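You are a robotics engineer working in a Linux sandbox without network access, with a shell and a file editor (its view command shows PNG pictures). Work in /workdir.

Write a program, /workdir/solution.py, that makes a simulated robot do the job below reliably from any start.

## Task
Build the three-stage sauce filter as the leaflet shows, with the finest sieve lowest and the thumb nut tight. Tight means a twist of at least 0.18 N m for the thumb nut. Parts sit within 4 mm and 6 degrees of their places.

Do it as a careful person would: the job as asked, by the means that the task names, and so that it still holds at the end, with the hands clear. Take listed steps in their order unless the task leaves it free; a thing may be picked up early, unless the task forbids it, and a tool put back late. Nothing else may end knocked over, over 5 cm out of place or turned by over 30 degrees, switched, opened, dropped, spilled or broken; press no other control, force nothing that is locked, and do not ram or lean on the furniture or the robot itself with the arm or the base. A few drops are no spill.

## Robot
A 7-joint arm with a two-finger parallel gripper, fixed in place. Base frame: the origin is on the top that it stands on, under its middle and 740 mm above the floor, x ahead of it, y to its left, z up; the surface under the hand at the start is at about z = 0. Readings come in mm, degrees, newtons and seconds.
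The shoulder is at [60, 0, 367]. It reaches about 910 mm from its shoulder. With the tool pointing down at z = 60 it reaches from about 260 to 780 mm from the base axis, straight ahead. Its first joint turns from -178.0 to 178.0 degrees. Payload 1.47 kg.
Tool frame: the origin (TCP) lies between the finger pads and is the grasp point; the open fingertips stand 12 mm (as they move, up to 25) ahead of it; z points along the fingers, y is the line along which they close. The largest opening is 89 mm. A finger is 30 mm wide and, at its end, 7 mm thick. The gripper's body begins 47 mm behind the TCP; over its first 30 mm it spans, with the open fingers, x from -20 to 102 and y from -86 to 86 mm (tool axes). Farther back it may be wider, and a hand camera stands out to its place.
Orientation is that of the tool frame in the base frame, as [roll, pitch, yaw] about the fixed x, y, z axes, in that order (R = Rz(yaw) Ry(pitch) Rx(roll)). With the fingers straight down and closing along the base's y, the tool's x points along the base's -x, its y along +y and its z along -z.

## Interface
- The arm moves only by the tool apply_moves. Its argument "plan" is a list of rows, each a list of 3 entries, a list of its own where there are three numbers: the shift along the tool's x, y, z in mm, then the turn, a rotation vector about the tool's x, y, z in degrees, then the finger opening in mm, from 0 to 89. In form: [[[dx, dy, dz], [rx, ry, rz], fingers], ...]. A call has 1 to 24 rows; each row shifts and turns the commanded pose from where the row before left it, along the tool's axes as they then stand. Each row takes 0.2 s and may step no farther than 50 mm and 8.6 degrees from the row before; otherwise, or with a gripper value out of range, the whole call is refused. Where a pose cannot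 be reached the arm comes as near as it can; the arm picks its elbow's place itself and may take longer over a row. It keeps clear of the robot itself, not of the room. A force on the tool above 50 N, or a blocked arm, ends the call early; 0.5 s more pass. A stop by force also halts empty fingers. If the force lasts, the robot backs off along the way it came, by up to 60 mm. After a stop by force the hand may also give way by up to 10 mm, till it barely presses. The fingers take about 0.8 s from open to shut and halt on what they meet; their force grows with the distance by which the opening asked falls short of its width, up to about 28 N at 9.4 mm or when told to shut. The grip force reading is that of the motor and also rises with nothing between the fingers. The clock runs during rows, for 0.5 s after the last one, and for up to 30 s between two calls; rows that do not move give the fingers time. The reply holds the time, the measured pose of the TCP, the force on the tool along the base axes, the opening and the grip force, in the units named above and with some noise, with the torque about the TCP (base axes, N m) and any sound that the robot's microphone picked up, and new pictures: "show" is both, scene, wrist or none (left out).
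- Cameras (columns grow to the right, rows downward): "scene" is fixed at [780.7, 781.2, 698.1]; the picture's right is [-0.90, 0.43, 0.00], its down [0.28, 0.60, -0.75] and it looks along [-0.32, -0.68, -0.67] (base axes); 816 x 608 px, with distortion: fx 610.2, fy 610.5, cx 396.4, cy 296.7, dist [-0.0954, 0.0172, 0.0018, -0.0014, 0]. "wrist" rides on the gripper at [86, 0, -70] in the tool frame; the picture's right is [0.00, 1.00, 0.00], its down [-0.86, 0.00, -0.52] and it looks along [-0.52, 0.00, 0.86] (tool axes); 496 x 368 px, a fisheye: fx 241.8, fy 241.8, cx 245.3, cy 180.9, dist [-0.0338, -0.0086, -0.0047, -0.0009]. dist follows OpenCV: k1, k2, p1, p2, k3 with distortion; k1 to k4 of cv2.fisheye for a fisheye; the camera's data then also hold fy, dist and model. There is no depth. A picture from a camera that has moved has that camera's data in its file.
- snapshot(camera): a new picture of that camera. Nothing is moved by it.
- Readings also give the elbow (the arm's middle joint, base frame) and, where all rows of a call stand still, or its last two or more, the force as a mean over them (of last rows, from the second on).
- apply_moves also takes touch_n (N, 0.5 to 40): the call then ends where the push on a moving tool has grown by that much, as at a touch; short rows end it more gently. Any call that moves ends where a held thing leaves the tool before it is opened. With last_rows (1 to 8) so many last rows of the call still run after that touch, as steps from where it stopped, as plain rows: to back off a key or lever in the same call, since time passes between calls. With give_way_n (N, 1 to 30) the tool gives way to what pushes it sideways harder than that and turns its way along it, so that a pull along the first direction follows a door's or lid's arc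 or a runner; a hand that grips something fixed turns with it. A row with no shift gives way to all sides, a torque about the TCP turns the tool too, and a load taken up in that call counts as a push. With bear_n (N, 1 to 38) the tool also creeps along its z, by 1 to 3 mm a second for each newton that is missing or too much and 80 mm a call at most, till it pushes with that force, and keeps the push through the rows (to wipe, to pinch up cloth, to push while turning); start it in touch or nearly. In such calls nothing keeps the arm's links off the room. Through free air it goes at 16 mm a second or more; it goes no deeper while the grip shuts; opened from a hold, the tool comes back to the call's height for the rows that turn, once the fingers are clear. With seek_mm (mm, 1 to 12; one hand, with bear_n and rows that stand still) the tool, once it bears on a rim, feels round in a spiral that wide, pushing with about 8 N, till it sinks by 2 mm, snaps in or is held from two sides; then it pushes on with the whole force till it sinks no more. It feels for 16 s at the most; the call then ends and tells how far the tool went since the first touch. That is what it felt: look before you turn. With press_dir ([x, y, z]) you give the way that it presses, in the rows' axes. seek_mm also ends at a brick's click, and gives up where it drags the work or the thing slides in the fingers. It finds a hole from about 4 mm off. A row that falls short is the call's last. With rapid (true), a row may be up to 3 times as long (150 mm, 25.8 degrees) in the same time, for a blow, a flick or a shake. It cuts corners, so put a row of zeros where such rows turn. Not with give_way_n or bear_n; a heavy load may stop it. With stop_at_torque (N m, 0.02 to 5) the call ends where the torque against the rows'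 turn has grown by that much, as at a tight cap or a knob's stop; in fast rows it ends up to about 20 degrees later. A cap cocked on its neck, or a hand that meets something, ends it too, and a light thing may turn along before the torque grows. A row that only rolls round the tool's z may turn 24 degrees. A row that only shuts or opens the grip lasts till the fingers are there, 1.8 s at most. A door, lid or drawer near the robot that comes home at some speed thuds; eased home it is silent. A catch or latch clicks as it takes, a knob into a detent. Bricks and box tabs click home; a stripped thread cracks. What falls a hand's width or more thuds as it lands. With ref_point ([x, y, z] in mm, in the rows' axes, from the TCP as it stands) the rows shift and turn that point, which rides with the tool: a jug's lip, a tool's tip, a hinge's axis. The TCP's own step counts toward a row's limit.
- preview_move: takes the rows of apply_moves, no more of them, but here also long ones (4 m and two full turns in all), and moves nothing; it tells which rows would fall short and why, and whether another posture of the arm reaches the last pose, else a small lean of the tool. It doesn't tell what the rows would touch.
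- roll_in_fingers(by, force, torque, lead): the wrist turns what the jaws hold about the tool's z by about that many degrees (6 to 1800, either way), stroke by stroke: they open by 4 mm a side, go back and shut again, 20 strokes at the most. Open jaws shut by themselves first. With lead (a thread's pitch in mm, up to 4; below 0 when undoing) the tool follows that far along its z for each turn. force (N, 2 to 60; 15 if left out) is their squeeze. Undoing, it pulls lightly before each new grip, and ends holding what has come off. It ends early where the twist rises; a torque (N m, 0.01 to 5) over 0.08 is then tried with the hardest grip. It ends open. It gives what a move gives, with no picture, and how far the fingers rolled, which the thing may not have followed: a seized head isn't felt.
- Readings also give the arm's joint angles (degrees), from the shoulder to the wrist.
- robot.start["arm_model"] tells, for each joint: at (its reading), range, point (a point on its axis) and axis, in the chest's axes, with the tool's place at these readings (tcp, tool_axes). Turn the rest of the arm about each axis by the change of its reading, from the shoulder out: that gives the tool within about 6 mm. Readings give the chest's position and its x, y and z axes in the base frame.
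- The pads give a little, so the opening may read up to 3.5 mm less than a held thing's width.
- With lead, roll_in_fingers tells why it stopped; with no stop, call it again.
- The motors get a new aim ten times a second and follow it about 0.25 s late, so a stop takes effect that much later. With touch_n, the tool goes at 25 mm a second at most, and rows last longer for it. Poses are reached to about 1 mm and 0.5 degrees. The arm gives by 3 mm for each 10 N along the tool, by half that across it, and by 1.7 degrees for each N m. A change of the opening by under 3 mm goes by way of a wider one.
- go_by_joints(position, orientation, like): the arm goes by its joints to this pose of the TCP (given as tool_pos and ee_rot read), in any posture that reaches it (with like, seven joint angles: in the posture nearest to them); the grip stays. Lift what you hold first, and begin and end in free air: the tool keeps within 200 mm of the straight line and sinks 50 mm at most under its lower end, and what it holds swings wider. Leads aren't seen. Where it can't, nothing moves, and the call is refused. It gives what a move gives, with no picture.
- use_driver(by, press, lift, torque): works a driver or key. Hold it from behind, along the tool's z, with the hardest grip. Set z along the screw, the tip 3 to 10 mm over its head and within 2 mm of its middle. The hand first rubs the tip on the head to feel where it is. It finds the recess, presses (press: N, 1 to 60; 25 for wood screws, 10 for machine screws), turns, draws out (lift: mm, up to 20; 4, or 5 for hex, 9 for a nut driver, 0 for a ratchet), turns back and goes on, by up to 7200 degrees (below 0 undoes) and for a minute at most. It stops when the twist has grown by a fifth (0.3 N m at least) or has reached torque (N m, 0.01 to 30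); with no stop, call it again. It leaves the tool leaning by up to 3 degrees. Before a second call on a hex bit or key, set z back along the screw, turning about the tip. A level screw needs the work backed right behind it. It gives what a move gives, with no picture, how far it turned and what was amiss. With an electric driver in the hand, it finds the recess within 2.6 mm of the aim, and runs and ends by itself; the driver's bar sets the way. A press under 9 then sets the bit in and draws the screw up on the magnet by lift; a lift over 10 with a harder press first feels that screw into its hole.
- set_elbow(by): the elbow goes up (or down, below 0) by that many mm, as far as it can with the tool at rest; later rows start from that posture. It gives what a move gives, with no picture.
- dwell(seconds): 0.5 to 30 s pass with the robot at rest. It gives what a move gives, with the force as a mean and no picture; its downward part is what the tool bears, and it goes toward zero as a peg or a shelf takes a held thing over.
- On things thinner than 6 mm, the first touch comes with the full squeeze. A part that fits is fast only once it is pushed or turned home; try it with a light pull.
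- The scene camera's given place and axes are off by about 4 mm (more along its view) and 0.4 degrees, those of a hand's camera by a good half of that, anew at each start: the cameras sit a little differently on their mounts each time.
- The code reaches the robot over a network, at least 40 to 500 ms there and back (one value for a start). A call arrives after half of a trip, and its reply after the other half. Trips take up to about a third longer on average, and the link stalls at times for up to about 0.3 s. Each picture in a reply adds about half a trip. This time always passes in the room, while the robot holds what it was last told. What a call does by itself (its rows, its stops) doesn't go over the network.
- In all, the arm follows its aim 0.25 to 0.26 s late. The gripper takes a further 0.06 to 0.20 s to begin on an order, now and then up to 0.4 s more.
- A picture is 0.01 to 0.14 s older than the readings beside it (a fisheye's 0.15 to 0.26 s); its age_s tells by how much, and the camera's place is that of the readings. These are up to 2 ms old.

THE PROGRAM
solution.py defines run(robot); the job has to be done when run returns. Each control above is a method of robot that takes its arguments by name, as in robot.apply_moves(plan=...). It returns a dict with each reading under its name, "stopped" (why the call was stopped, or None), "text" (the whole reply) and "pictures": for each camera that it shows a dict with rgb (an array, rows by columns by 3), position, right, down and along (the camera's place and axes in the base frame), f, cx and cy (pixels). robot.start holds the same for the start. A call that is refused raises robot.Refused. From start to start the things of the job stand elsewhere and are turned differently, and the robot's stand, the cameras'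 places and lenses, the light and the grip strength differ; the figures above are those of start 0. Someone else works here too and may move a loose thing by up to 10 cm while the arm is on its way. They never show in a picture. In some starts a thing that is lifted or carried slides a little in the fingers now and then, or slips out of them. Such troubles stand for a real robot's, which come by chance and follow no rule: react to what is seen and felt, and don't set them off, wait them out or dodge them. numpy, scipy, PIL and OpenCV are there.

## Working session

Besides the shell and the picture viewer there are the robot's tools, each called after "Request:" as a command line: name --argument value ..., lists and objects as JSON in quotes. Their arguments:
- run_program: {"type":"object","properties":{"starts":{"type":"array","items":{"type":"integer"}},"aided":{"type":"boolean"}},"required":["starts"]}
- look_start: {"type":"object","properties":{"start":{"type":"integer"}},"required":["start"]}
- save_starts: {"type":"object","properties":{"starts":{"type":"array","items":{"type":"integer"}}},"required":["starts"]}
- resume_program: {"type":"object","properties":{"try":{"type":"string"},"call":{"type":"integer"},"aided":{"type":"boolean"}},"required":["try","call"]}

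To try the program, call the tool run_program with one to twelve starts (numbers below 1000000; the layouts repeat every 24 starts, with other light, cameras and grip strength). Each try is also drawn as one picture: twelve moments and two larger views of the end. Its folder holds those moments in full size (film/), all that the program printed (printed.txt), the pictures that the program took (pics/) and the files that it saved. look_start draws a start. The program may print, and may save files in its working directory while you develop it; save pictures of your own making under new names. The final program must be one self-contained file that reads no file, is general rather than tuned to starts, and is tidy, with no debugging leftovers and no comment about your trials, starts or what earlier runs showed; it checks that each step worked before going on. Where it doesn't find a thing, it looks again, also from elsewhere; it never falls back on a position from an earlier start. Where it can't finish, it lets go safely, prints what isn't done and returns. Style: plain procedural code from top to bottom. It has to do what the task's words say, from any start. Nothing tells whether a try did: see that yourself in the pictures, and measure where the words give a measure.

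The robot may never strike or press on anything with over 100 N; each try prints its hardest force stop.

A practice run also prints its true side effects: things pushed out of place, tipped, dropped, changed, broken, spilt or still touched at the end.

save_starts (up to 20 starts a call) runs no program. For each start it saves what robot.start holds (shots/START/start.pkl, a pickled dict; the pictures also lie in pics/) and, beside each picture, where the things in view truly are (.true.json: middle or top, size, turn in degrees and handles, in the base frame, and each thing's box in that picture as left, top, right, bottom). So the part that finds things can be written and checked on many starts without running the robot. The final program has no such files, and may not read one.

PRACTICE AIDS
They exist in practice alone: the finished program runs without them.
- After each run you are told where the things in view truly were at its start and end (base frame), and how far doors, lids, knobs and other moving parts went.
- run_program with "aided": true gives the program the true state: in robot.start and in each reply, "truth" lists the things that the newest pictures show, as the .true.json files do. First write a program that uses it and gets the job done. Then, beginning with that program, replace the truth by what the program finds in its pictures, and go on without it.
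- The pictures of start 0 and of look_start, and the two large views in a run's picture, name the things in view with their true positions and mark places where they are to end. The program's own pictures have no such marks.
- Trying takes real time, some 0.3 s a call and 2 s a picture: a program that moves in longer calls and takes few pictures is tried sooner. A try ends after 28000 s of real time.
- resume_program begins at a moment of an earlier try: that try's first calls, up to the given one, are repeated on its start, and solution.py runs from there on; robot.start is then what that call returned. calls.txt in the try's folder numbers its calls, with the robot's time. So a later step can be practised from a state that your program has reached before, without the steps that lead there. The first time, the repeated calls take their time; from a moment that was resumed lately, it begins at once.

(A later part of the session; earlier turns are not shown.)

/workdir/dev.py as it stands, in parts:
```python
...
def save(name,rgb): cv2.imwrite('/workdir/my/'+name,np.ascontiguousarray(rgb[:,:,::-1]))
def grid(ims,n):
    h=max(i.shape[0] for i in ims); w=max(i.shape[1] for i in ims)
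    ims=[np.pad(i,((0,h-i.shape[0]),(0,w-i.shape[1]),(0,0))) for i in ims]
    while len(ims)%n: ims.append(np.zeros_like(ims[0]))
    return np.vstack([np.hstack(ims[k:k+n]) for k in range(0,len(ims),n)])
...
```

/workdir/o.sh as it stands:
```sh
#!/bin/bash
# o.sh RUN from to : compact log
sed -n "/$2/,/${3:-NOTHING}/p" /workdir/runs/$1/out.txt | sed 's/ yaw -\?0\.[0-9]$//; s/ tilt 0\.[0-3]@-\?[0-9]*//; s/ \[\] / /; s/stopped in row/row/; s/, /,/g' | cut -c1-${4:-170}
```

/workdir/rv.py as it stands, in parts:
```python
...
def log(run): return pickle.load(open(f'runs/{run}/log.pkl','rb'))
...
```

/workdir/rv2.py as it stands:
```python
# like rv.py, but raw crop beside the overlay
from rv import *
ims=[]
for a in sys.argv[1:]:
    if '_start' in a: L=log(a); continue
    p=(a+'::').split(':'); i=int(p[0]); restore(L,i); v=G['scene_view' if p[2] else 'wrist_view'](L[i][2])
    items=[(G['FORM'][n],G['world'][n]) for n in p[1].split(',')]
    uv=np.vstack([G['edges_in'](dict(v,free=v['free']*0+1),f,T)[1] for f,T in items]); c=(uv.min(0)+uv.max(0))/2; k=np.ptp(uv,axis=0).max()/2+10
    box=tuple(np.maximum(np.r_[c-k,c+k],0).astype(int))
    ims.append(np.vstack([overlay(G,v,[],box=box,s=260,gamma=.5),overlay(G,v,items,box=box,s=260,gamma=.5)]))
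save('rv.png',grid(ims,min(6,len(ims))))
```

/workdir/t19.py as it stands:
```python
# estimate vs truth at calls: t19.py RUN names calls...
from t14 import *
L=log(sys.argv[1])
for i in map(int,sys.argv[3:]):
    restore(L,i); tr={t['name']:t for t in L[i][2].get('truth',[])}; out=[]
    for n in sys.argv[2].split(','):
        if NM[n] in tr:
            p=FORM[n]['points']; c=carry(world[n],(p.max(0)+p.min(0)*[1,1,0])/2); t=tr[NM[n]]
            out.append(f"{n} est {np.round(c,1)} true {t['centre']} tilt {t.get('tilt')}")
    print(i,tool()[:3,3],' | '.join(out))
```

Request:
run_program --starts '[72,73,74,75,77,81,84,86,82,85,80,95]' --aided true

```text
start 72: the program ran to its end; ended at 583 s after 190 calls; force stops 0; side effects: none; picture: runs/015_start72/film.png
truly, at the start (base frame, mm): sieve stand middle [501.0, 168.0, 65.0], turned -134.0 degrees; catch jar middle [685.0, 431.0, 42.0], turned -136.0 degrees; long sleeve middle [484.0, 361.0, 41.0], turned -40.0 degrees; ring arm middle [717.0, 325.0, 23.0], turned 134.0 degrees; steel funnel middle [556.0, 306.0, 38.0], turned -136.0 degrees; fine blue sieve middle [272.0, 2.0, 23.0], turned -44.0 degrees; medium yellow sieve middle [375.0, 67.0, 23.0], turned 87.0 degrees; coarse red sieve middle [255.0, 144.0, 13.0], turned -54.0 degrees; feed cup middle [336.0, -162.0, 22.0], turned -62.0 degrees; splash plate middle [262.0, -108.0, 26.0], turned -107.0 degrees; feed cup lid middle [474.0, 12.0, 20.0], turned 65.0 degrees; thumb nut middle [588.0, 230.0, 22.0], turned -20.0 degrees; filter leaflet middle [708.0, -20.0, 133.0], turned -133.0 degrees; sieve board middle [311.0, -7.0, 5.0], turned -135.0 degrees
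truly, at the end (base frame, mm): sieve stand middle [504.0, 164.0, 65.0], turned -140.0 degrees; catch jar middle [485.0, 188.0, 45.0], turned -127.0 degrees; long sleeve middle [538.0, 123.0, 54.0], turned -76.0 degrees; ring arm middle [505.0, 163.0, 108.0], turned -141.0 degrees; steel funnel middle [486.0, 188.0, 95.0], turned -157.0 degrees; fine blue sieve middle [486.0, 189.0, 126.0], turned -20.0 degrees; medium yellow sieve middle [485.0, 189.0, 144.0], turned 112.0 degrees; coarse red sieve middle [486.0, 188.0, 162.0], turned -30.0 degrees; feed cup middle [486.0, 188.0, 189.0], turned -36.0 degrees; feed cup lid middle [486.0, 188.0, 217.0], turned 91.0 degrees; thumb nut middle [538.0, 123.0, 132.0], turned -65.0 degrees; filter leaflet middle [708.0, -20.0, 133.0], turned -133.0 degrees; funnel board middle [655.0, 326.0, 23.0], turned -136.0 degrees; sieve board middle [311.0, -7.0, 5.0], turned -135.0 degrees
cpu 106.7 fitted 11 The filter is built and the thumb nut is tight.

start 73: the program ran to its end; ended at 617 s after 180 calls; force stops 0; side effects: none; picture: runs/015_start73/film.png
truly, at the start (base frame, mm): sieve stand middle [513.0, 182.0, 65.0], turned -136.0 degrees; catch jar middle [803.0, 289.0, 32.0], turned 82.0 degrees; long sleeve middle [650.0, 410.0, 51.0], turned -135.0 degrees; ring arm middle [747.0, 369.0, 23.0], turned 135.0 degrees; steel funnel middle [595.0, 280.0, 36.0], turned 178.0 degrees; fine blue sieve middle [298.0, 69.0, 23.0], turned -44.0 degrees; medium yellow sieve middle [378.0, 134.0, 23.0], turned -136.0 degrees; coarse red sieve middle [357.0, -141.0, 13.0], turned 14.0 degrees; feed cup middle [296.0, -81.0, 32.0], turned 37.0 degrees; splash plate middle [397.0, -42.0,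 26.0], turned 23.0 degrees; feed cup lid middle [472.0, 29.0, 24.0], turned 89.0 degrees; thumb nut middle [696.0, 256.0, 22.0], turned -89.0 degrees; sieve board middle [349.0, 30.0, 5.0], turned -136.0 degrees; filter leaflet middle [718.0, -17.0, 133.0], turned -131.0 degrees
truly, at the end (base frame, mm): sieve stand middle [513.0, 179.0, 65.0], turned -139.0 degrees; catch jar middle [493.0, 203.0, 45.0], turned 92.0 degrees; long sleeve middle [547.0, 139.0, 54.0], turned -152.0 degrees; ring arm middle [514.0, 179.0, 108.0], turned -140.0 degrees; steel funnel middle [494.0, 202.0, 95.0], turned 173.0 degrees; fine blue sieve middle [494.0, 203.0, 126.0], turned -33.0 degrees; medium yellow sieve middle [494.0, 203.0, 144.0], turned -127.0 degrees; coarse red sieve middle [495.0, 204.0, 162.0], turned 69.0 degrees; feed cup middle [494.0, 204.0, 189.0], turned 77.0 degrees; feed cup lid middle [495.0, 204.0, 217.0], turned 114.0 degrees; thumb nut middle [547.0, 139.0, 132.0], turned -155.0 degrees; filter leaflet middle [718.0, -17.0, 133.0], turned -131.0 degrees; sieve board middle [349.0, 30.0, 5.0], turned -136.0 degrees; funnel board middle [686.0, 368.0, 23.0], turned -135.0 degrees
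cpu 89.5 fitted 11 The filter is built and the thumb nut is tight.

start 74: the program ran to its end; ended at 597 s after 185 calls; force stops 0; side effects: none; picture: runs/015_start74/film.png
truly, at the start (base frame, mm): sieve stand middle [489.0, 156.0, 65.0], turned -126.0 degrees; catch jar middle [679.0, 439.0, 42.0], turned -135.0 degrees; long sleeve middle [615.0, 375.0, 51.0], turned -135.0 degrees; ring arm middle [777.0, 314.0, 22.0], turned -139.0 degrees; steel funnel middle [551.0, 311.0, 38.0], turned -135.0 degrees; fine blue sieve middle [247.0, -84.0, 23.0], turned -110.0 degrees; medium yellow sieve middle [257.0, 134.0, 13.0], turned 146.0 degrees; coarse red sieve middle [279.0, 38.0, 23.0], turned -135.0 degrees; feed cup middle [340.0, -150.0, 23.0], turned 18.0 degrees; splash plate middle [374.0, 94.0, 26.0], turned -148.0 degrees; feed cup lid middle [453.0, 14.0, 24.0], turned -35.0 degrees; thumb nut middle [659.0, 224.0, 22.0], turned -80.0 degrees; filter leaflet middle [674.0, -39.0, 133.0], turned -139.0 degrees; sieve board middle [318.0, 0.0, 5.0], turned -135.0 degrees
truly, at the end (base frame, mm): sieve stand middle [489.0, 153.0, 65.0], turned -128.0 degrees; catch jar middle [465.0, 172.0, 45.0], turned -128.0 degrees; long sleeve middle [531.0, 120.0, 54.0], turned -127.0 degrees; ring arm middle [490.0, 152.0, 108.0], turned -128.0 degrees; steel funnel middle [466.0, 172.0, 95.0], turned -128.0 degrees; fine blue sieve middle [467.0, 172.0, 126.0], turned -74.0 degrees; medium yellow sieve middle [466.0, 173.0, 144.0], turned 167.0 degrees; coarse red sieve middle [466.0, 172.0, 162.0], turned -113.0 degrees; feed cup middle [465.0, 172.0, 189.0], turned 82.0 degrees; feed cup lid middle [466.0, 173.0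, 217.0], turned 3.0 degrees; thumb nut middle [531.0, 121.0, 132.0], turned -130.0 degrees; filter leaflet middle [674.0, -39.0, 133.0], turned -139.0 degrees; sieve board middle [318.0, 0.0, 5.0], turned -135.0 degrees; funnel board middle [650.0, 333.0, 23.0], turned -135.0 degrees
cpu 99.0 fitted 11 The filter is built and the thumb nut is tight.

start 75: the program ran to its end; ended at 612 s after 202 calls; force stops 0; side effects: none; picture: runs/015_start75/film.png
truly, at the start (base frame, mm): sieve stand middle [450.0, 133.0, 65.0], turned -132.0 degrees; catch jar middle [638.0, 400.0, 42.0], turned -137.0 degrees; long sleeve middle [624.0, 208.0, 51.0], turned 153.0 degrees; ring arm middle [719.0, 241.0, 21.0], turned 36.0 degrees; steel funnel middle [506.0, 277.0, 38.0], turned -137.0 degrees; fine blue sieve middle [218.0, -18.0, 23.0], turned 60.0 degrees; medium yellow sieve middle [327.0, 37.0, 23.0], turned -45.0 degrees; coarse red sieve middle [211.0, 107.0, 13.0], turned 105.0 degrees; feed cup middle [306.0, -202.0, 22.0], turned 51.0 degrees; splash plate middle [304.0, -71.0, 26.0], turned -135.0 degrees; feed cup lid middle [411.0, -33.0, 24.0], turned 29.0 degrees; thumb nut middle [536.0, 192.0, 22.0], turned -19.0 degrees; funnel board middle [605.0, 295.0, 23.0], turned -137.0 degrees; sieve board middle [276.0, -42.0, 5.0], turned -135.0 degrees
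truly, at the end (base frame, mm): sieve stand middle [450.0, 133.0, 65.0], turned -132.0 degrees; catch jar middle [428.0, 153.0, 45.0], turned 172.0 degrees; long sleeve middle [489.0, 97.0, 54.0], turned 171.0 degrees; ring arm middle [451.0, 132.0, 108.0], turned -132.0 degrees; steel funnel middle [428.0, 153.0, 95.0], turned -134.0 degrees; fine blue sieve middle [429.0, 153.0, 126.0], turned 78.0 degrees; medium yellow sieve middle [430.0, 153.0, 144.0], turned -27.0 degrees; coarse red sieve middle [430.0, 153.0, 162.0], turned 108.0 degrees; feed cup middle [431.0, 152.0, 189.0], turned 130.0 degrees; feed cup lid middle [431.0, 152.0, 217.0], turned 48.0 degrees; thumb nut middle [489.0, 98.0, 132.0], turned 27.0 degrees; filter leaflet middle [629.0, -78.0, 133.0], turned -127.0 degrees; funnel board middle [605.0, 295.0, 23.0], turned -137.0 degrees; sieve board middle [276.0, -42.0, 5.0], turned -135.0 degrees
cpu 108.5 fitted 11 The filter is built and the thumb nut is tight.

start 77: the program ran to its end; ended at 661 s after 188 calls; force stops 0; side effects: none; picture: runs/015_start77/film.png
truly, at the start (base frame, mm): sieve stand middle [507.0, -132.0, 65.0], turned -35.0 degrees; catch jar middle [198.0, 42.0, 42.0], turned -45.0 degrees; long sleeve middle [471.0, 16.0, 41.0], turned -144.0 degrees; ring arm middle [303.0, 76.0, 23.0], turned -135.0 degrees; steel funnel middle [404.0, -50.0, 36.0], turned -44.0 degrees; fine blue sieve middle [670.0, -430.0, 23.0], turned -45.0 degrees; medium yellow sieve middle [496.0, -383.0, 13.0], turned -162.0 degrees; coarse red sieve middle [605.0, -364.0, 23.0], turned -45.0 degrees; feed cup middle [810.0, -298.0, 22.0], turned -123.0 degrees; splash plate middle [672.0, -297.0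, 26.0], turned -45.0 degrees; feed cup lid middle [608.0, -243.0, 24.0], turned 89.0 degrees; thumb nut middle [665.0, -180.0, 12.0], turned 108.0 degrees; filter leaflet middle [643.0, 87.0, 133.0], turned -49.0 degrees; funnel board middle [304.0, 14.0, 23.0], turned -45.0 degrees
truly, at the end (base frame, mm): sieve stand middle [501.0, -125.0, 65.0], turned -32.0 degrees; catch jar middle [486.0, -151.0, 45.0], turned -91.0 degrees; long sleeve middle [529.0, -80.0, 54.0], turned -135.0 degrees; ring arm middle [501.0, -124.0, 108.0], turned -32.0 degrees; steel funnel middle [484.0, -150.0, 95.0], turned -76.0 degrees; fine blue sieve middle [483.0, -150.0, 126.0], turned -18.0 degrees; medium yellow sieve middle [484.0, -151.0, 144.0], turned -150.0 degrees; coarse red sieve middle [484.0, -152.0, 162.0], turned -32.0 degrees; feed cup middle [484.0, -153.0, 189.0], turned 11.0 degrees; feed cup lid middle [485.0, -153.0, 217.0], turned 86.0 degrees; thumb nut middle [528.0, -80.0, 132.0], turned 94.0 degrees; filter leaflet middle [643.0, 87.0, 133.0], turned -49.0 degrees; sieve board middle [643.0, -325.0, 5.0], turned -45.0 degrees; funnel board middle [304.0, 14.0, 23.0], turned -45.0 degrees
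cpu 96.4 fitted 11 The filter is built and the thumb nut is tight.

start 81: the program ran to its end; ended at 916 s after 279 calls; force stops 0; side effects: none; picture: runs/015_start81/film.png
truly, at the start (base frame, mm): sieve stand middle [506.0, 157.0, 65.0], turned -140.0 degrees; catch jar middle [679.0, 438.0, 42.0], turned -135.0 degrees; long sleeve middle [615.0, 375.0, 51.0], turned -135.0 degrees; ring arm middle [785.0, 331.0, 23.0], turned 47.0 degrees; steel funnel middle [654.0, 190.0, 26.0], turned 133.0 degrees; fine blue sieve middle [205.0, -38.0, 23.0], turned -138.0 degrees; medium yellow sieve middle [390.0, 73.0, 23.0], turned 177.0 degrees; coarse red sieve middle [255.0, 31.0, 23.0], turned -40.0 degrees; feed cup middle [369.0, -119.0, 27.0], turned -34.0 degrees; splash plate middle [340.0, -23.0, 26.0], turned -159.0 degrees; feed cup lid middle [448.0, -15.0, 24.0], turned -26.0 degrees; thumb nut middle [588.0, 236.0, 22.0], turned -46.0 degrees; sieve board middle [311.0, -17.0, 5.0], turned -138.0 degrees; filter leaflet middle [694.0, -3.0, 133.0], turned -132.0 degrees; funnel board middle [651.0, 332.0, 23.0], turned -135.0 degrees
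truly, at the end (base frame, mm): sieve stand middle [511.0, 145.0, 65.0], turned -150.0 degrees; catch jar middle [495.0, 172.0, 45.0], turned -165.0 degrees; long sleeve middle [537.0, 99.0, 54.0], turned 29.0 degrees; ring arm middle [511.0, 144.0, 108.0], turned -150.0 degrees; steel funnel middle [497.0, 171.0, 95.0], turned 54.0 degrees; fine blue sieve middle [497.0, 171.0, 126.0], turned -108.0 degrees; medium yellow sieve middle [497.0, 172.0, 144.0], turned -169.0 degrees; coarse red sieve middle [496.0, 172.0, 162.0], turned -41.0 degrees; feed cup middle [496.0, 172.0, 189.0], turned -5.0 degrees; feed cup lid middle [497.0, 172.0, 217.0], turned 18.0 degrees; thumb nut middle [537.0, 99.0, 132.0], turned 3.0 degrees; filter leaflet middle [696.0, -5.0, 133.0], turned -131.0 degrees; funnel board middle [651.0, 332.0, 23.0], turned -135.0 degrees; sieve board middle [311.0, -17.0, 5.0], turned -138.0 degrees
cpu 226.4 fitted 11 The funnel slipped out of the fingers.|REFUSED go_by_joints it found no way there; nothing moved|The plate slipped out of the fingers.|The sleeve slipped out of the fingers.|REFUSED go_by_joints it found no way there; nothing moved|The filter is built and the thumb nut is tight.

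start 84: the program ran to its end; ended at 602 s after 196 calls; force stops 0; side effects: none; picture: runs/015_start84/film.png
truly, at the start (base frame, mm): sieve stand middle [510.0, 142.0, 65.0], turned -119.0 degrees; catch jar middle [679.0, 439.0, 42.0], turned -135.0 degrees; long sleeve middle [615.0, 375.0, 51.0], turned -135.0 degrees; ring arm middle [712.0, 333.0, 23.0], turned 135.0 degrees; steel funnel middle [551.0, 311.0, 38.0], turned -135.0 degrees; fine blue sieve middle [205.0, -37.0, 23.0], turned -141.0 degrees; medium yellow sieve middle [349.0, 81.0, 23.0], turned -141.0 degrees; coarse red sieve middle [286.0, 0.0, 23.0], turned -42.0 degrees; feed cup middle [273.0, -154.0, 32.0], turned 122.0 degrees; splash plate middle [318.0, -81.0, 26.0], turned 71.0 degrees; feed cup lid middle [420.0, -28.0, 24.0], turned -136.0 degrees; thumb nut middle [701.0, 223.0, 12.0], turned 37.0 degrees; filter leaflet middle [666.0, -36.0, 133.0], turned -132.0 degrees; sieve board middle [312.0, -20.0, 5.0], turned -141.0 degrees
truly, at the end (base frame, mm): sieve stand middle [509.0, 133.0, 65.0], turned -125.0 degrees; catch jar middle [483.0, 151.0, 45.0], turned -153.0 degrees; long sleeve middle [552.0, 102.0, 54.0], turned -158.0 degrees; ring arm middle [510.0, 133.0, 108.0], turned -126.0 degrees; steel funnel middle [486.0, 152.0, 95.0], turned -155.0 degrees; fine blue sieve middle [486.0, 152.0, 126.0], turned -116.0 degrees; medium yellow sieve middle [486.0, 151.0, 144.0], turned -146.0 degrees; coarse red sieve middle [486.0, 151.0, 162.0], turned -17.0 degrees; feed cup middle [486.0, 151.0, 189.0], turned 162.0 degrees; feed cup lid middle [487.0, 151.0, 217.0], turned -110.0 degrees; thumb nut middle [552.0, 103.0, 132.0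], turned -73.0 degrees; filter leaflet middle [666.0, -36.0, 133.0], turned -132.0 degrees; funnel board middle [650.0, 333.0, 23.0], turned -135.0 degrees; sieve board middle [312.0, -20.0, 5.0], turned -141.0 degrees
cpu 104.2 fitted 11 The filter is built and the thumb nut is tight.

start 86: the program ran to its end; ended at 336 s after 93 calls; force stops 0; side effects: none; picture: runs/015_start86/film.png
truly, at the start (base frame, mm): sieve stand middle [502.0, 131.0, 65.0], turned -124.0 degrees; catch jar middle [716.0, 237.0, 38.0], turned 5.0 degrees; long sleeve middle [615.0, 375.0, 51.0], turned -135.0 degrees; ring arm middle [799.0, 299.0, 20.0], turned 59.0 degrees; steel funnel middle [551.0, 311.0, 38.0], turned -135.0 degrees; fine blue sieve middle [252.0, -86.0, 23.0], turned -29.0 degrees; medium yellow sieve middle [457.0, -12.0, 19.0], turned -152.0 degrees; coarse red sieve middle [272.0, 32.0, 23.0], turned -135.0 degrees; feed cup middle [364.0, -134.0, 22.0], turned -150.0 degrees; splash plate middle [371.0, 50.0, 26.0], turned 62.0 degrees; feed cup lid middle [246.0, 129.0, 14.0], turned 18.0 degrees; thumb nut middle [607.0, 199.0, 22.0], turned -37.0 degrees; funnel board middle [650.0, 333.0, 23.0], turned -135.0 degrees; sieve board middle [311.0, -7.0, 5.0], turned -135.0 degrees
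truly, at the end (base frame, mm): sieve stand middle [502.0, 131.0, 65.0], turned -124.0 degrees; catch jar middle [513.0, 227.0, 27.0], turned -123.0 degrees; long sleeve middle [615.0, 375.0, 51.0], turned -135.0 degrees; ring arm middle [799.0, 299.0, 20.0], turned 59.0 degrees; steel funnel middle [325.0, 362.0, 26.0], turned -172.0 degrees; fine blue sieve middle [252.0, -86.0, 23.0], turned -29.0 degrees; medium yellow sieve middle [457.0, -12.0, 19.0], turned -152.0 degrees; coarse red sieve middle [272.0, 32.0, 23.0], turned -135.0 degrees; feed cup middle [364.0, -134.0, 22.0], turned -150.0 degrees; splash plate middle [371.0, 50.0, 26.0], turned 62.0 degrees; feed cup lid middle [246.0, 129.0, 14.0], turned 18.0 degrees; thumb nut middle [415.0, 312.0, 12.0], turned 26.0 degrees; sieve board middle [311.0, -7.0, 5.0], turned -135.0 degrees
cpu 207.7 fitted 0 REFUSED go_by_joints it found no way there; nothing moved|The jar slipped out of the fingers.|The funnel slipped out of the fingers.|The nut slipped out of the fingers.|Not done: the jar could not be taken. Still to fit: jar, sleeve, arm, nut, funnel, blue, yellow, red, cup, plate, lid.

start 82: the program ran to its end; ended at 708 s after 225 calls; force stops 0; side effects: none; picture: runs/015_start82/film.png
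truly, at the start (base frame, mm): sieve stand middle [483.0, -147.0, 65.0], turned -45.0 degrees; catch jar middle [199.0, 70.0, 42.0], turned -47.0 degrees; long sleeve middle [428.0, -107.0, 24.0], turned 41.0 degrees; ring arm middle [300.0, 149.0, 23.0], turned 40.0 degrees; steel funnel middle [378.0, 63.0, 36.0], turned -42.0 degrees; fine blue sieve middle [670.0, -430.0, 23.0], turned -45.0 degrees; medium yellow sieve middle [539.0, -299.0, 23.0], turned -45.0 degrees; coarse red sieve middle [604.0, -364.0, 23.0], turned -45.0 degrees; feed cup middle [785.0, -310.0, 28.0], turned 1.0 degrees; splash plate middle [698.0, -261.0, 26.0], turned 83.0 degrees; feed cup lid middle [628.0, -168.0, 21.0], turned 20.0 degrees; thumb nut middle [466.0, -27.0, 15.0], turned -135.0 degrees; funnel board middle [304.0, 37.0, 23.0], turned -47.0 degrees; filter leaflet middle [700.0, 28.0, 133.0], turned -44.0 degrees; sieve board middle [643.0, -325.0, 5.0], turned -45.0 degrees
truly, at the end (base frame, mm): sieve stand middle [480.0, -140.0, 65.0], turned -42.0 degrees; catch jar middle [460.0, -161.0, 45.0], turned -104.0 degrees; long sleeve middle [516.0, -101.0, 54.0], turned -44.0 degrees; ring arm middle [481.0, -140.0, 108.0], turned -43.0 degrees; steel funnel middle [460.0, -163.0, 95.0], turned -70.0 degrees; fine blue sieve middle [461.0, -163.0, 126.0], turned -27.0 degrees; medium yellow sieve middle [461.0, -163.0, 144.0], turned -58.0 degrees; coarse red sieve middle [462.0, -164.0, 162.0], turned -43.0 degrees; feed cup middle [462.0, -164.0, 189.0], turned 116.0 degrees; feed cup lid middle [462.0, -164.0, 217.0], turned -82.0 degrees; thumb nut middle [516.0, -101.0, 132.0], turned 106.0 degrees; filter leaflet middle [700.0, 28.0, 133.0], turned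 -44.0 degrees; sieve board middle [643.0, -325.0, 5.0], turned -45.0 degrees; funnel board middle [304.0, 37.0, 23.0], turned -47.0 degrees
cpu 123.9 fitted 11 REFUSED go_by_joints it found no way there; nothing moved|The filter is built and the thumb nut is tight.

start 85: the program ran to its end; ended at 677 s after 197 calls; force stops 0; side effects: none; picture: runs/015_start85/film.png
truly, at the start (base frame, mm): sieve stand middle [499.0, -132.0, 65.0], turned 137.0 degrees; catch jar middle [201.0, 56.0, 42.0], turned -42.0 degrees; long sleeve middle [409.0, -131.0, 24.0], turned -132.0 degrees; ring arm middle [271.0, 191.0, 23.0], turned -166.0 degrees; steel funnel middle [336.0, -64.0, 38.0], turned -42.0 degrees; fine blue sieve middle [706.0, -257.0, 23.0], turned -40.0 degrees; medium yellow sieve middle [539.0, -299.0, 23.0], turned -45.0 degrees; coarse red sieve middle [720.0, -361.0, 23.0], turned -37.0 degrees; feed cup middle [807.0, -294.0, 22.0], turned 167.0 degrees; splash plate middle [493.0, -374.0, 16.0], turned 49.0 degrees; feed cup lid middle [624.0, -187.0, 24.0], turned 66.0 degrees; thumb nut middle [423.0, 45.0, 22.0], turned 65.0 degrees; filter leaflet middle [697.0, 30.0, 133.0], turned -40.0 degrees; funnel board middle [308.0, 34.0, 23.0], turned -42.0 degrees; sieve board middle [643.0, -325.0, 5.0], turned -45.0 degrees
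truly, at the end (base frame, mm): sieve stand middle [497.0, -138.0, 65.0], turned 131.0 degrees; catch jar middle [521.0, -119.0, 45.0], turned -76.0 degrees; long sleeve middle [457.0, -173.0, 54.0], turned 57.0 degrees; ring arm middle [497.0, -139.0, 108.0], turned 131.0 degrees; steel funnel middle [519.0, -118.0, 95.0], turned -29.0 degrees; fine blue sieve middle [520.0, -119.0, 126.0], turned -28.0 degrees; medium yellow sieve middle [519.0, -119.0, 144.0], turned -17.0 degrees; coarse red sieve middle [519.0, -120.0, 162.0], turned -25.0 degrees; feed cup middle [519.0, -121.0, 189.0], turned -61.0 degrees; feed cup lid middle [520.0, -121.0, 217.0], turned 77.0 degrees; thumb nut middle [458.0, -173.0, 132.0], turned 76.0 degrees; filter leaflet middle [697.0, 30.0, 133.0], turned -40.0 degrees; sieve board middle [643.0, -325.0, 5.0], turned -45.0 degrees; funnel board middle [309.0, 34.0, 23.0], turned -42.0 degrees
cpu 132.8 fitted 11 The filter is built and the thumb nut is tight.

start 80: the program ran to its end; ended at 466 s after 181 calls; force stops 0; side effects: none; picture: runs/015_start80/film.png
truly, at the start (base frame, mm): sieve stand middle [484.0, 238.0, 65.0], turned -132.0 degrees; catch jar middle [679.0, 509.0, 42.0], turned -135.0 degrees; long sleeve middle [580.0, 321.0, 51.0], turned 70.0 degrees; ring arm middle [798.0, 344.0, 18.0], turned 73.0 degrees; steel funnel middle [552.0, 382.0, 38.0], turned -135.0 degrees; fine blue sieve middle [371.0, -74.0, 13.0], turned -59.0 degrees; medium yellow sieve middle [338.0, 168.0, 23.0], turned -135.0 degrees; coarse red sieve middle [265.0, 86.0, 23.0], turned 36.0 degrees; feed cup middle [274.0, -30.0, 32.0], turned -135.0 degrees; splash plate middle [360.0, 53.0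, 26.0], turned 90.0 degrees; feed cup lid middle [427.0, 113.0, 24.0], turned 77.0 degrees; thumb nut middle [649.0, 223.0, 17.0], turned 55.0 degrees; filter leaflet middle [645.0, 28.0, 133.0], turned -132.0 degrees; sieve board middle [311.0, 64.0, 5.0], turned -135.0 degrees
truly, at the end (base frame, mm): sieve stand middle [484.0, 238.0, 65.0], turned -132.0 degrees; catch jar middle [460.0, 258.0, 45.0], turned -118.0 degrees; long sleeve middle [522.0, 202.0, 54.0], turned 79.0 degrees; ring arm middle [484.0, 237.0, 107.0], turned -132.0 degrees; steel funnel middle [552.0, 382.0, 38.0], turned -135.0 degrees; fine blue sieve middle [371.0, -74.0, 13.0], turned -59.0 degrees; medium yellow sieve middle [338.0, 168.0, 23.0], turned -135.0 degrees; coarse red sieve middle [265.0, 86.0, 23.0], turned 36.0 degrees; feed cup middle [274.0, -30.0, 32.0], turned -135.0 degrees; splash plate middle [360.0, 53.0, 26.0], turned 90.0 degrees; feed cup lid middle [427.0, 113.0, 24.0], turned 77.0 degrees; thumb nut middle [345.0, 342.0, 12.0], turned -64.0 degrees; funnel board middle [651.0, 403.0, 23.0], turned -135.0 degrees
cpu 140.9 fitted 3 REFUSED go_by_joints it found no way there; nothing moved|Not done: the nut could not be fitted. Still to fit: nut, funnel, blue, yellow, red, cup, plate, lid.

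start 95: the program ran to its end; ended at 583 s after 194 calls; force stops 0; side effects: none; picture: runs/015_start95/film.png
truly, at the start (base frame, mm): sieve stand middle [492.0, -159.0, 65.0], turned 129.0 degrees; catch jar middle [198.0, 42.0, 42.0], turned -45.0 degrees; long sleeve middle [406.0, 85.0, 41.0], turned -155.0 degrees; ring arm middle [271.0, 162.0, 23.0], turned -149.0 degrees; steel funnel middle [325.0, -85.0, 38.0], turned -45.0 degrees; fine blue sieve middle [670.0, -307.0, 23.0], turned 151.0 degrees; medium yellow sieve middle [539.0, -299.0, 23.0], turned -45.0 degrees; coarse red sieve middle [588.0, -382.0, 23.0], turned -25.0 degrees; feed cup middle [737.0, -363.0, 32.0], turned -45.0 degrees; splash plate middle [797.0, -309.0, 20.0], turned 91.0 degrees; feed cup lid middle [606.0, -231.0, 24.0], turned -45.0 degrees; thumb nut middle [421.0, 8.0, 22.0], turned 70.0 degrees; funnel board middle [304.0, 14.0, 23.0], turned -45.0 degrees; filter leaflet middle [693.0, 34.0, 133.0], turned -47.0 degrees; sieve board middle [643.0, -325.0, 5.0], turned -45.0 degrees
truly, at the end (base frame, mm): sieve stand middle [486.0, -165.0, 65.0], turned 121.0 degrees; catch jar middle [512.0, -150.0, 45.0], turned -75.0 degrees; long sleeve middle [440.0, -191.0, 54.0], turned 162.0 degrees; ring arm middle [486.0, -165.0, 108.0], turned 120.0 degrees; steel funnel middle [512.0, -149.0, 95.0], turned -44.0 degrees; fine blue sieve middle [512.0, -149.0, 126.0], turned 167.0 degrees; medium yellow sieve middle [512.0, -149.0, 144.0], turned -13.0 degrees; coarse red sieve middle [511.0, -149.0, 162.0], turned 8.0 degrees; feed cup middle [510.0, -149.0, 189.0], turned -11.0 degrees; feed cup lid middle [510.0, -149.0, 217.0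], turned -43.0 degrees; thumb nut middle [441.0, -191.0, 132.0], turned 89.0 degrees; filter leaflet middle [693.0, 34.0, 133.0], turned -47.0 degrees; sieve board middle [643.0, -325.0, 5.0], turned -45.0 degrees; funnel board middle [304.0, 14.0, 23.0], turned -45.0 degrees
cpu 103.4 fitted 11 The filter is built and the thumb nut is tight.
```

```bash
cd /workdir; grep -n "nut" runs/015_start80/out.txt | cut -c1-120 | head -70; ./o.sh 015_start86 "find jar" "ZZZ" | head -90
```

```text
14:#9 t17 find nut 0.39 [639.5, 230.7, 15.6] tilt 90.5@-37 yaw 54.0
69:#59 t180 aside nut 17.53 [639.5, 230.7, 16.0] tilt 91.2@-38 yaw 141.8
70:#61 t188 track nut 0.42 [640.8, 229.2, 16.0] tilt 91.2@-38 yaw 141.6
71:#62 t192 close nut 0.40 [640.6, 229.2, 16.0] tilt 91.3@-38 yaw 141.3
72:#64 t197 shut nut 33.60 [16.9, -0.0, 16.1] tilt 90.2@180 yaw -179.4
74:#68 t203 grip nut 0.53 [-0.4, -0.1, 0.1] tilt 0.1@136 yaw 0.0
76:#70 t208 put nut 0.00 [334.2, 341.5, 16.5] tilt 90.1@0 yaw -178.7
77:#73 t212 track nut 0.50 [334.6, 342.7, 16.3] tilt 91.8@1 yaw -178.3
78:#73 t212    search nut 0.52 [334.1, 342.8, 17.2] tilt 91.4@1 yaw -178.8
79:#73 t212 aside nut 17.13 [334.6, 342.7, 16.3] tilt 91.8@1 yaw -179.2
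80:#75 t220 track nut 0.51 [334.4, 342.4, 16.3] tilt 91.8@1 yaw -178.9
81:#75 t220    search nut 0.51 [334.2, 342.5, 17.0] tilt 91.4@1 yaw -178.5
82:#76 t225 close nut 0.48 [334.4, 342.6, 16.2] tilt 91.6@0 yaw -179.7
83:#78 t230 shut nut 33.60 [16.9, 0.1, 15.7] tilt 89.9@-180 yaw 63.7
84:#81 t234 grip nut 0.54 [-0.3, -0.2, 0.1] tilt 0.1@121 yaw 0.0
86:#83 t238 put nut 0.00 [333.9, 342.9, 16.3] tilt 90.0@-0 yaw 85.1
87:#86 t243 track nut 0.50 [334.6, 350.0, 16.0] tilt 91.2@-2 yaw 173.0
88:#86 t243    search nut 0.52 [333.7, 350.0, 17.6] tilt 90.8@-2 yaw 176.7
89:#86 t243 aside nut 16.08 [334.6, 350.0, 16.0] tilt 91.2@-2 yaw 178.3
90:#88 t250 track nut 0.51 [334.4, 349.7, 16.8] tilt 93.2@-3 yaw 176.9
91:#88 t250    search nut 0.52 [334.6, 349.7, 19.0] tilt 92.9@-3 yaw 176.3
92:#88 t250 aside nut 17.36 [334.4, 349.7, 16.8] tilt 93.2@-3 yaw 176.9
93:#90 t256 track nut 0.51 [334.6, 349.8, 16.3] tilt 91.8@-2 yaw 177.6
94:#90 t256    search nut 0.51 [334.3, 349.8, 17.0] tilt 91.4@-2 yaw 177.7
95:#91 t261 close nut 0.49 [334.8, 350.0, 16.1] tilt 91.4@-2 yaw 177.8
96:#93 t266 shut nut 33.40 [16.3, -0.1, 15.4] tilt 89.8@180 yaw 33.3
97:#96 t270 grip nut 0.39 [2.2, 0.0, 0.0] tilt 0.1@-66 yaw 0.0
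99:#98 t275 put nut 0.00 [333.0, 341.5, 13.8] tilt 90.0@-0 yaw 138.3
100:#101 t280 track nut 0.52 [329.2, 341.4, 16.1] tilt 91.4@-1 yaw 177.1
101:#101 t280    search nut 0.52 [328.7, 341.4, 16.9] tilt 90.9@-1 yaw 178.3
102:#101 t280 aside nut 17.12 [329.2, 341.4, 16.1] tilt 91.4@-1 yaw 179.0
103:#103 t286 track nut 0.53 [329.5, 341.6, 16.0] tilt 91.0@-1 yaw 178.6
104:#103 t286    search nut 0.52 [328.9, 341.6, 17.2] tilt 90.6@-1 yaw 179.2
105:#104 t291 close nut 0.48 [329.4, 341.6, 15.8] tilt 90.7@-1 yaw -179.6
106:#106 t296 shut nut 33.10 [17.5, -0.1, 15.7] tilt 90.0@180 yaw 103.2
107:#109 t300 grip nut 0.56 [-0.2, -0.0, -0.1] tilt 0.1@-152 yaw 0.0
109:#111 t305 put nut 0.00 [333.9, 341.4, 16.3] tilt 90.2@-0 yaw 156.4
110:#114 t309 track nut 0.50 [333.7, 341.8, 16.3] tilt 91.9@0 yaw 177.3
111:#114 t309    search nut 0.51 [333.5, 341.8, 16.8] tilt 91.6@-0 yaw -179.4
112:#114 t309 aside nut 17.14 [333.7, 341.8, 16.3] tilt 91.9@0 yaw -180.0
113:#116 t314 track nut 0.52 [333.8, 341.5, 16.2] tilt 91.5@-1 yaw 179.6
114:#116 t314    search nut 0.51 [333.4, 341.5, 17.1] tilt 90.9@-1 yaw 179.6
115:#117 t319 close nut 0.50 [334.1, 341.6, 16.0] tilt 91.2@-0 yaw -179.5
116:#119 t324 shut nut 33.20 [17.3, -0.1, 15.8] tilt 90.1@180 yaw 139.7
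117:#122 t328 grip nut 0.41 [6.4, 0.2, -0.0] tilt 0.1@-170 yaw -0.0
119:#124 t333 put nut 0.00 [333.7, 342.8, 9.9] tilt 90.1@-0 yaw -170.5
120:#127 t337 track nut 0.53 [325.2, 341.9, 16.2] tilt 91.6@-1 yaw -179.9
121:#127 t337    search nut 0.39 [349.0, 341.3, 19.7] tilt 69.8@179 yaw -0.7
122:#127 t337 aside nut 17.12 [325.2, 341.9, 16.2] tilt 91.6@-1 yaw 179.0
123:#129 t345 track nut 0.53 [325.1, 341.8, 16.2] tilt 91.5@-1 yaw 178.6
124:#129 t345    search nut 0.53 [324.9, 341.8, 16.5] tilt 91.1@-1 yaw 179.5
125:#130 t350 close nut 0.50 [325.4, 342.2, 16.5] tilt 92.2@-2 yaw 178.8
126:#132 t355 shut nut 33.30 [16.9, -0.0, 15.7] tilt 90.1@180 yaw -130.1
127:#135 t359 grip nut 0.54 [-0.2, -0.1, -0.0] tilt 0.1@-159 yaw 0.0
129:#137 t364 put nut 0.00 [334.1, 341.1, 16.2] tilt 89.8@0 yaw -33.3
130:#140 t368 track nut 0.52 [334.3, 341.2, 16.2] tilt 91.5@0 yaw -175.5
131:#140 t368    search nut 0.52 [333.9, 341.2, 17.0] tilt 91.0@0 yaw -179.8
132:#140 t368 aside nut 17.13 [334.3, 341.2, 16.2] tilt 91.5@0 yaw -179.8
133:#142 t374 track nut 0.53 [334.3, 341.0, 16.1] tilt 91.4@0 yaw -179.8
134:#142 t374    search nut 0.53 [334.2, 341.0, 16.3] tilt 91.2@0 yaw -179.3
135:#143 t380 close nut 0.49 [334.5, 341.4, 16.2] tilt 91.6@-0 yaw -179.5
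136:#145 t384 shut nut 33.10 [17.8, -0.0, 14.9] tilt 90.1@180 yaw 130.0
137:#148 t388 grip nut 0.55 [-0.3, -0.1, 0.1] tilt 0.1@167 yaw 0.0
139:#150 t393 put nut 0.00 [334.0, 340.9, 16.3] tilt 90.2@0 yaw -179.5
140:#153 t397 track nut 0.53 [333.0, 341.8, 16.2] tilt 91.7@-0 yaw -179.6
141:#153 t397    search nut 0.54 [332.5, 341.7, 17.1] tilt 91.3@0 yaw -179.4
142:#153 t397 aside nut 17.14 [333.0, 341.8, 16.2] tilt 91.7@-0 yaw 179.9
143:#155 t403 track nut 0.52 [333.3, 341.7, 16.1] tilt 91.4@-1 yaw 179.4
144:#155 t403    search nut 0.52 [333.0, 341.7, 16.7] tilt 91.0@-1 yaw -179.7
145:#156 t408 close nut 0.51 [333.1, 342.0, 16.4] tilt 92.0@-1 yaw 178.9
#9 t17 find jar 0.36 [710.7,242.7,5.4] tilt 14.7@-48 yaw 2.0
#9 t17 aside jar 8.69 [710.7,242.8,5.3] tilt 14.8@-48 yaw -48.1
#11 t50 track jar 0.44 [710.4,243.2,7.4] tilt 16.4@-45 yaw -47.9
#12 t54 close jar 0.50 [710.5,242.8,8.6] tilt 16.3@-45 yaw -47.9
#14 t58 shut jar 53.20 [-4.6,0.1,41.7] tilt 169.7@-1 yaw 60.4
#15 t60 route  15.00 
REFUSED go_by_joints it found no way there; nothing moved
#20  ! None [('heard','thud')] [0.5,-0.4,0.3]
#21 t71 DROP jar 115.00 [434.0,283.1,214.2] tilt 104.8@120 yaw -158.7
#21 t71 route  -4.16 
The jar slipped out of the fingers.
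#26 t81 track jar 0.03 [435.4,287.9,34.5] tilt 101.1@119 yaw -157.6
#26 t81    search jar 0.32 [439.1,174.8,21.9] tilt 82.9@-31 yaw 46.9
#26 t81 aside funnel 10.11 [552.1,311.2,12.0]
#28 t93 track funnel 0.50 [551.6,311.1,12.0]
#29 t96 close funnel 0.49 [551.5,311.7,12.0]
#31 t101 shut funnel 57.70 [-6.5,0.0,60.0] tilt 170.0@-0 yaw -104.8
#32 t103 route  15.00 
#35  ! None [('heard','thud')] [0.8,-0.2,0.5]
#36 t107 DROP funnel 100.00 [436.3,253.7,164.8] tilt 90.0@120 yaw 30.0
#36 t107 route  -0.06 
The funnel slipped out of the fingers.
#42 t118 track funnel 0.07 [438.6,256.9,30.3] tilt 91.7@125 yaw 35.0
#42 t118    search funnel 0.59 [327.0,361.0,51.7] tilt 177.9@143
#42 t118 aside nut 9.75 [607.9,199.1,10.0]
#44 t128 track nut 0.54 [607.4,199.0,10.0]
#44 t128 track jar 0.13 [444.7,175.7,38.7] tilt 81.5@-31 yaw 44.4
#44 t128    search jar 0.38 [487.2,244.3,26.3] tilt 88.5@-34 yaw 53.4
#45 t137 close nut 0.47 [607.6,198.6,10.0]
#47 t142 shut nut 34.40 [0.4,0.0,30.5] tilt 180.0@-175 yaw -90.0
#48 t144 route  10.84 
#52 t148 DROP nut 60.00 [405.2,258.7,45.5] tilt 60.2@80 yaw -9.9
The nut slipped out of the fingers.
#56 t155 track nut 0.03 [410.3,267.2,9.7] tilt 60.5@83 yaw -7.1
#56 t155    search nut 0.85 [415.6,312.1,22.7] tilt 179.3@-120
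#56 t155 aside jar 16.14 [487.1,244.4,26.3] tilt 88.6@-34 yaw -34.0
#58 t189 track jar 0.39 [483.5,246.4,26.3] tilt 92.3@-32 yaw 145.1
#58 t189    search jar 0.39 [483.2,246.6,26.1] tilt 92.5@-32 yaw 62.1
#59 t196 close jar 0.28 [485.0,246.8,26.2] tilt 90.5@-33 yaw 170.8
#59 t196 track jar 0.28 [485.0,246.8,26.2] tilt 90.5@-33 yaw 170.8
#59 t196    search jar 0.50 [562.5,342.8,73.6] tilt 177.6@-129
#60 t200 aside jar 24.46 [563.5,340.7,73.7] tilt 177.7@-128 yaw 51.6
#60 t200 route  8.86 
#63 t222 track jar 0.11 [569.0,339.3,75.1] tilt 169.1@170 yaw 51.7
#63 t222    search jar 0.43 [696.2,305.4,29.1] tilt 99.9@-131 yaw -48.7
#63 t222 aside jar 17.01 [693.1,305.7,33.4] tilt 100.1@-131 yaw 49.4
#63 t222 route  15.00 
#66 t231 track jar 0.09 [691.0,307.3,32.6] tilt 99.0@-129 yaw 49.8
#66 t231    search jar 0.26 [634.0,384.9,27.0] tilt 85.0@45 yaw -40.7
#66 t231 track jar 0.09 [691.5,307.7,34.3] tilt 99.8@-131 yaw 47.4
#66 t231    search jar 0.22 [661.0,217.2,35.9] tilt 100.8@131 yaw 49.9
#66 t231 aside jar 16.85 [662.6,221.3,36.6] tilt 103.0@135 yaw -44.9
#68 t248 track jar 0.12 [662.0,219.8,43.9] tilt 110.7@139 yaw -43.2
#68 t248    search jar 0.30 [649.6,181.9,19.7] tilt 88.2@135 yaw 43.8
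#68 t248 aside jar 17.39 [649.5,183.2,26.0] tilt 92.4@134 yaw -46.0
#70 t256 track jar 0.35 [646.5,182.7,25.7] tilt 80.0@135 yaw 134.4
#70 t256    search jar 0.37 [569.7,220.4,21.6] tilt 81.3@-135 yaw -37.9
#70 t256 aside jar 12.20 [646.5,182.7,25.7] tilt 80.0@135 yaw 134.6
#70 t256 route  15.00 
#73 t265 track jar 0.22 [641.7,185.9,26.1] tilt 82.1@134 yaw 133.6
#73 t265    search jar 0.54 [620.8,210.3,43.6] tilt 90.5@134 yaw 44.8
#73 t265 aside jar 18.09 [619.0,208.2,26.3] tilt 90.5@134 yaw -46.0
#75 t276 track jar 0.14 [627.2,201.9,26.7] tilt 91.0@134 yaw -47.6
#75 t276    search jar 0.24 [486.7,211.5,64.6] tilt 173.3@16
#75 t276 aside jar 22.77 [485.1,208.7,59.9] tilt 171.9@21 yaw -159.3
#77 t287 track jar 0.13 [485.5,213.6,61.1] tilt 170.6@-20 yaw -159.5
#77 t287    search jar 0.32 [380.8,151.7,11.8] tilt 27.4@-135 yaw -3.6
#77 t287 aside jar 9.71 [377.3,149.9,9.8] tilt 27.5@-135 yaw -134.9
#79 t296 track jar 0.10 [364.1,138.4,0.0] yaw -135.1
#79 t296    search jar 0.46 [230.8,135.4,29.3] tilt 98.1@-45 yaw 51.6
#79 t296 aside jar 14.28 [232.5,136.7,31.6] tilt 98.2@-45 yaw 134.9
#79 t296 route  15.00 
#82 t304 track jar 0.43 [233.9,140.2,26.3] tilt 89.4@-45 yaw -50.4
#82 t304    search jar 0.40 [266.5,82.8,40.1] tilt 90.9@135 yaw 45.4
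#82 t304 aside jar 13.52 [233.9,140.2,26.3] tilt 89.4@-45 yaw -45.5
#84 t310 track jar 0.40 [234.0,140.2,26.3] tilt 89.2@-45 yaw -49.4
#84 t310    search jar 0.43 [269.5,85.2,26.9] tilt 90.9@135 yaw 46.0
#85 t315 close jar 0.35 [234.1,140.5,26.3] tilt 88.9@-44 yaw -54.8
#87 t319 shut jar 17.80 [11.0,0.1,40.5] tilt 149.9@-180 yaw -179.6
#89 t322 aside jar 19.21 [234.0,140.4,26.3] tilt 89.1@-44 yaw -44.2
#89 t322 route  13.98 
#92 t330 track jar 0.15 [235.4,148.0,26.5] tilt 84.0@-43 yaw -42.4
#92 t330    search jar 0.35 [318.5,120.8,41.3] tilt 88.6@-134 yaw -43.3
Not done: the jar could not be taken. Still to fit: jar,sleeve,arm,nut,funnel,blue,yellow,red,cup,plate,lid.
```

```bash
cd /workdir && python t19.py 015_start86 jar 26 44 58 59; python rv2.py 015_start86 26:jar 44:jar 58:jar 59:jar 73:jar 79:jar; cp my/rv.png my/rv_a.png; python - <<'E'
import sys; sys.argv=['x']
from t14 import *
L=log('015_start86')
save('rv_b.png',grid([L[i][2]['pictures']['wrist']['rgb'] for i in (26,44,58,59)]+[cv2.resize(L[i][2]['pictures']['scene']['rgb'][100:468,160:656],None,fx=1,fy=1) for i in (26,58)],3))
E
```

```text
26 [414.5 317.4 320. ] jar est [468.4 164.   42. ] true [513.0, 227.0, 27.0] tilt 90
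44 [607.7 198.9 130.2] jar est [513.6 226.5  27.1] true [513.0, 227.0, 27.0] tilt 90
58 [517.5 223.6 133.7] jar est [510.6 229.4  25. ] true [513.0, 227.0, 27.0] tilt 90
59 [514.8 226.   81.4] jar est [562.7 339.6  41.7] true [513.0, 227.0, 27.0] tilt 90
```

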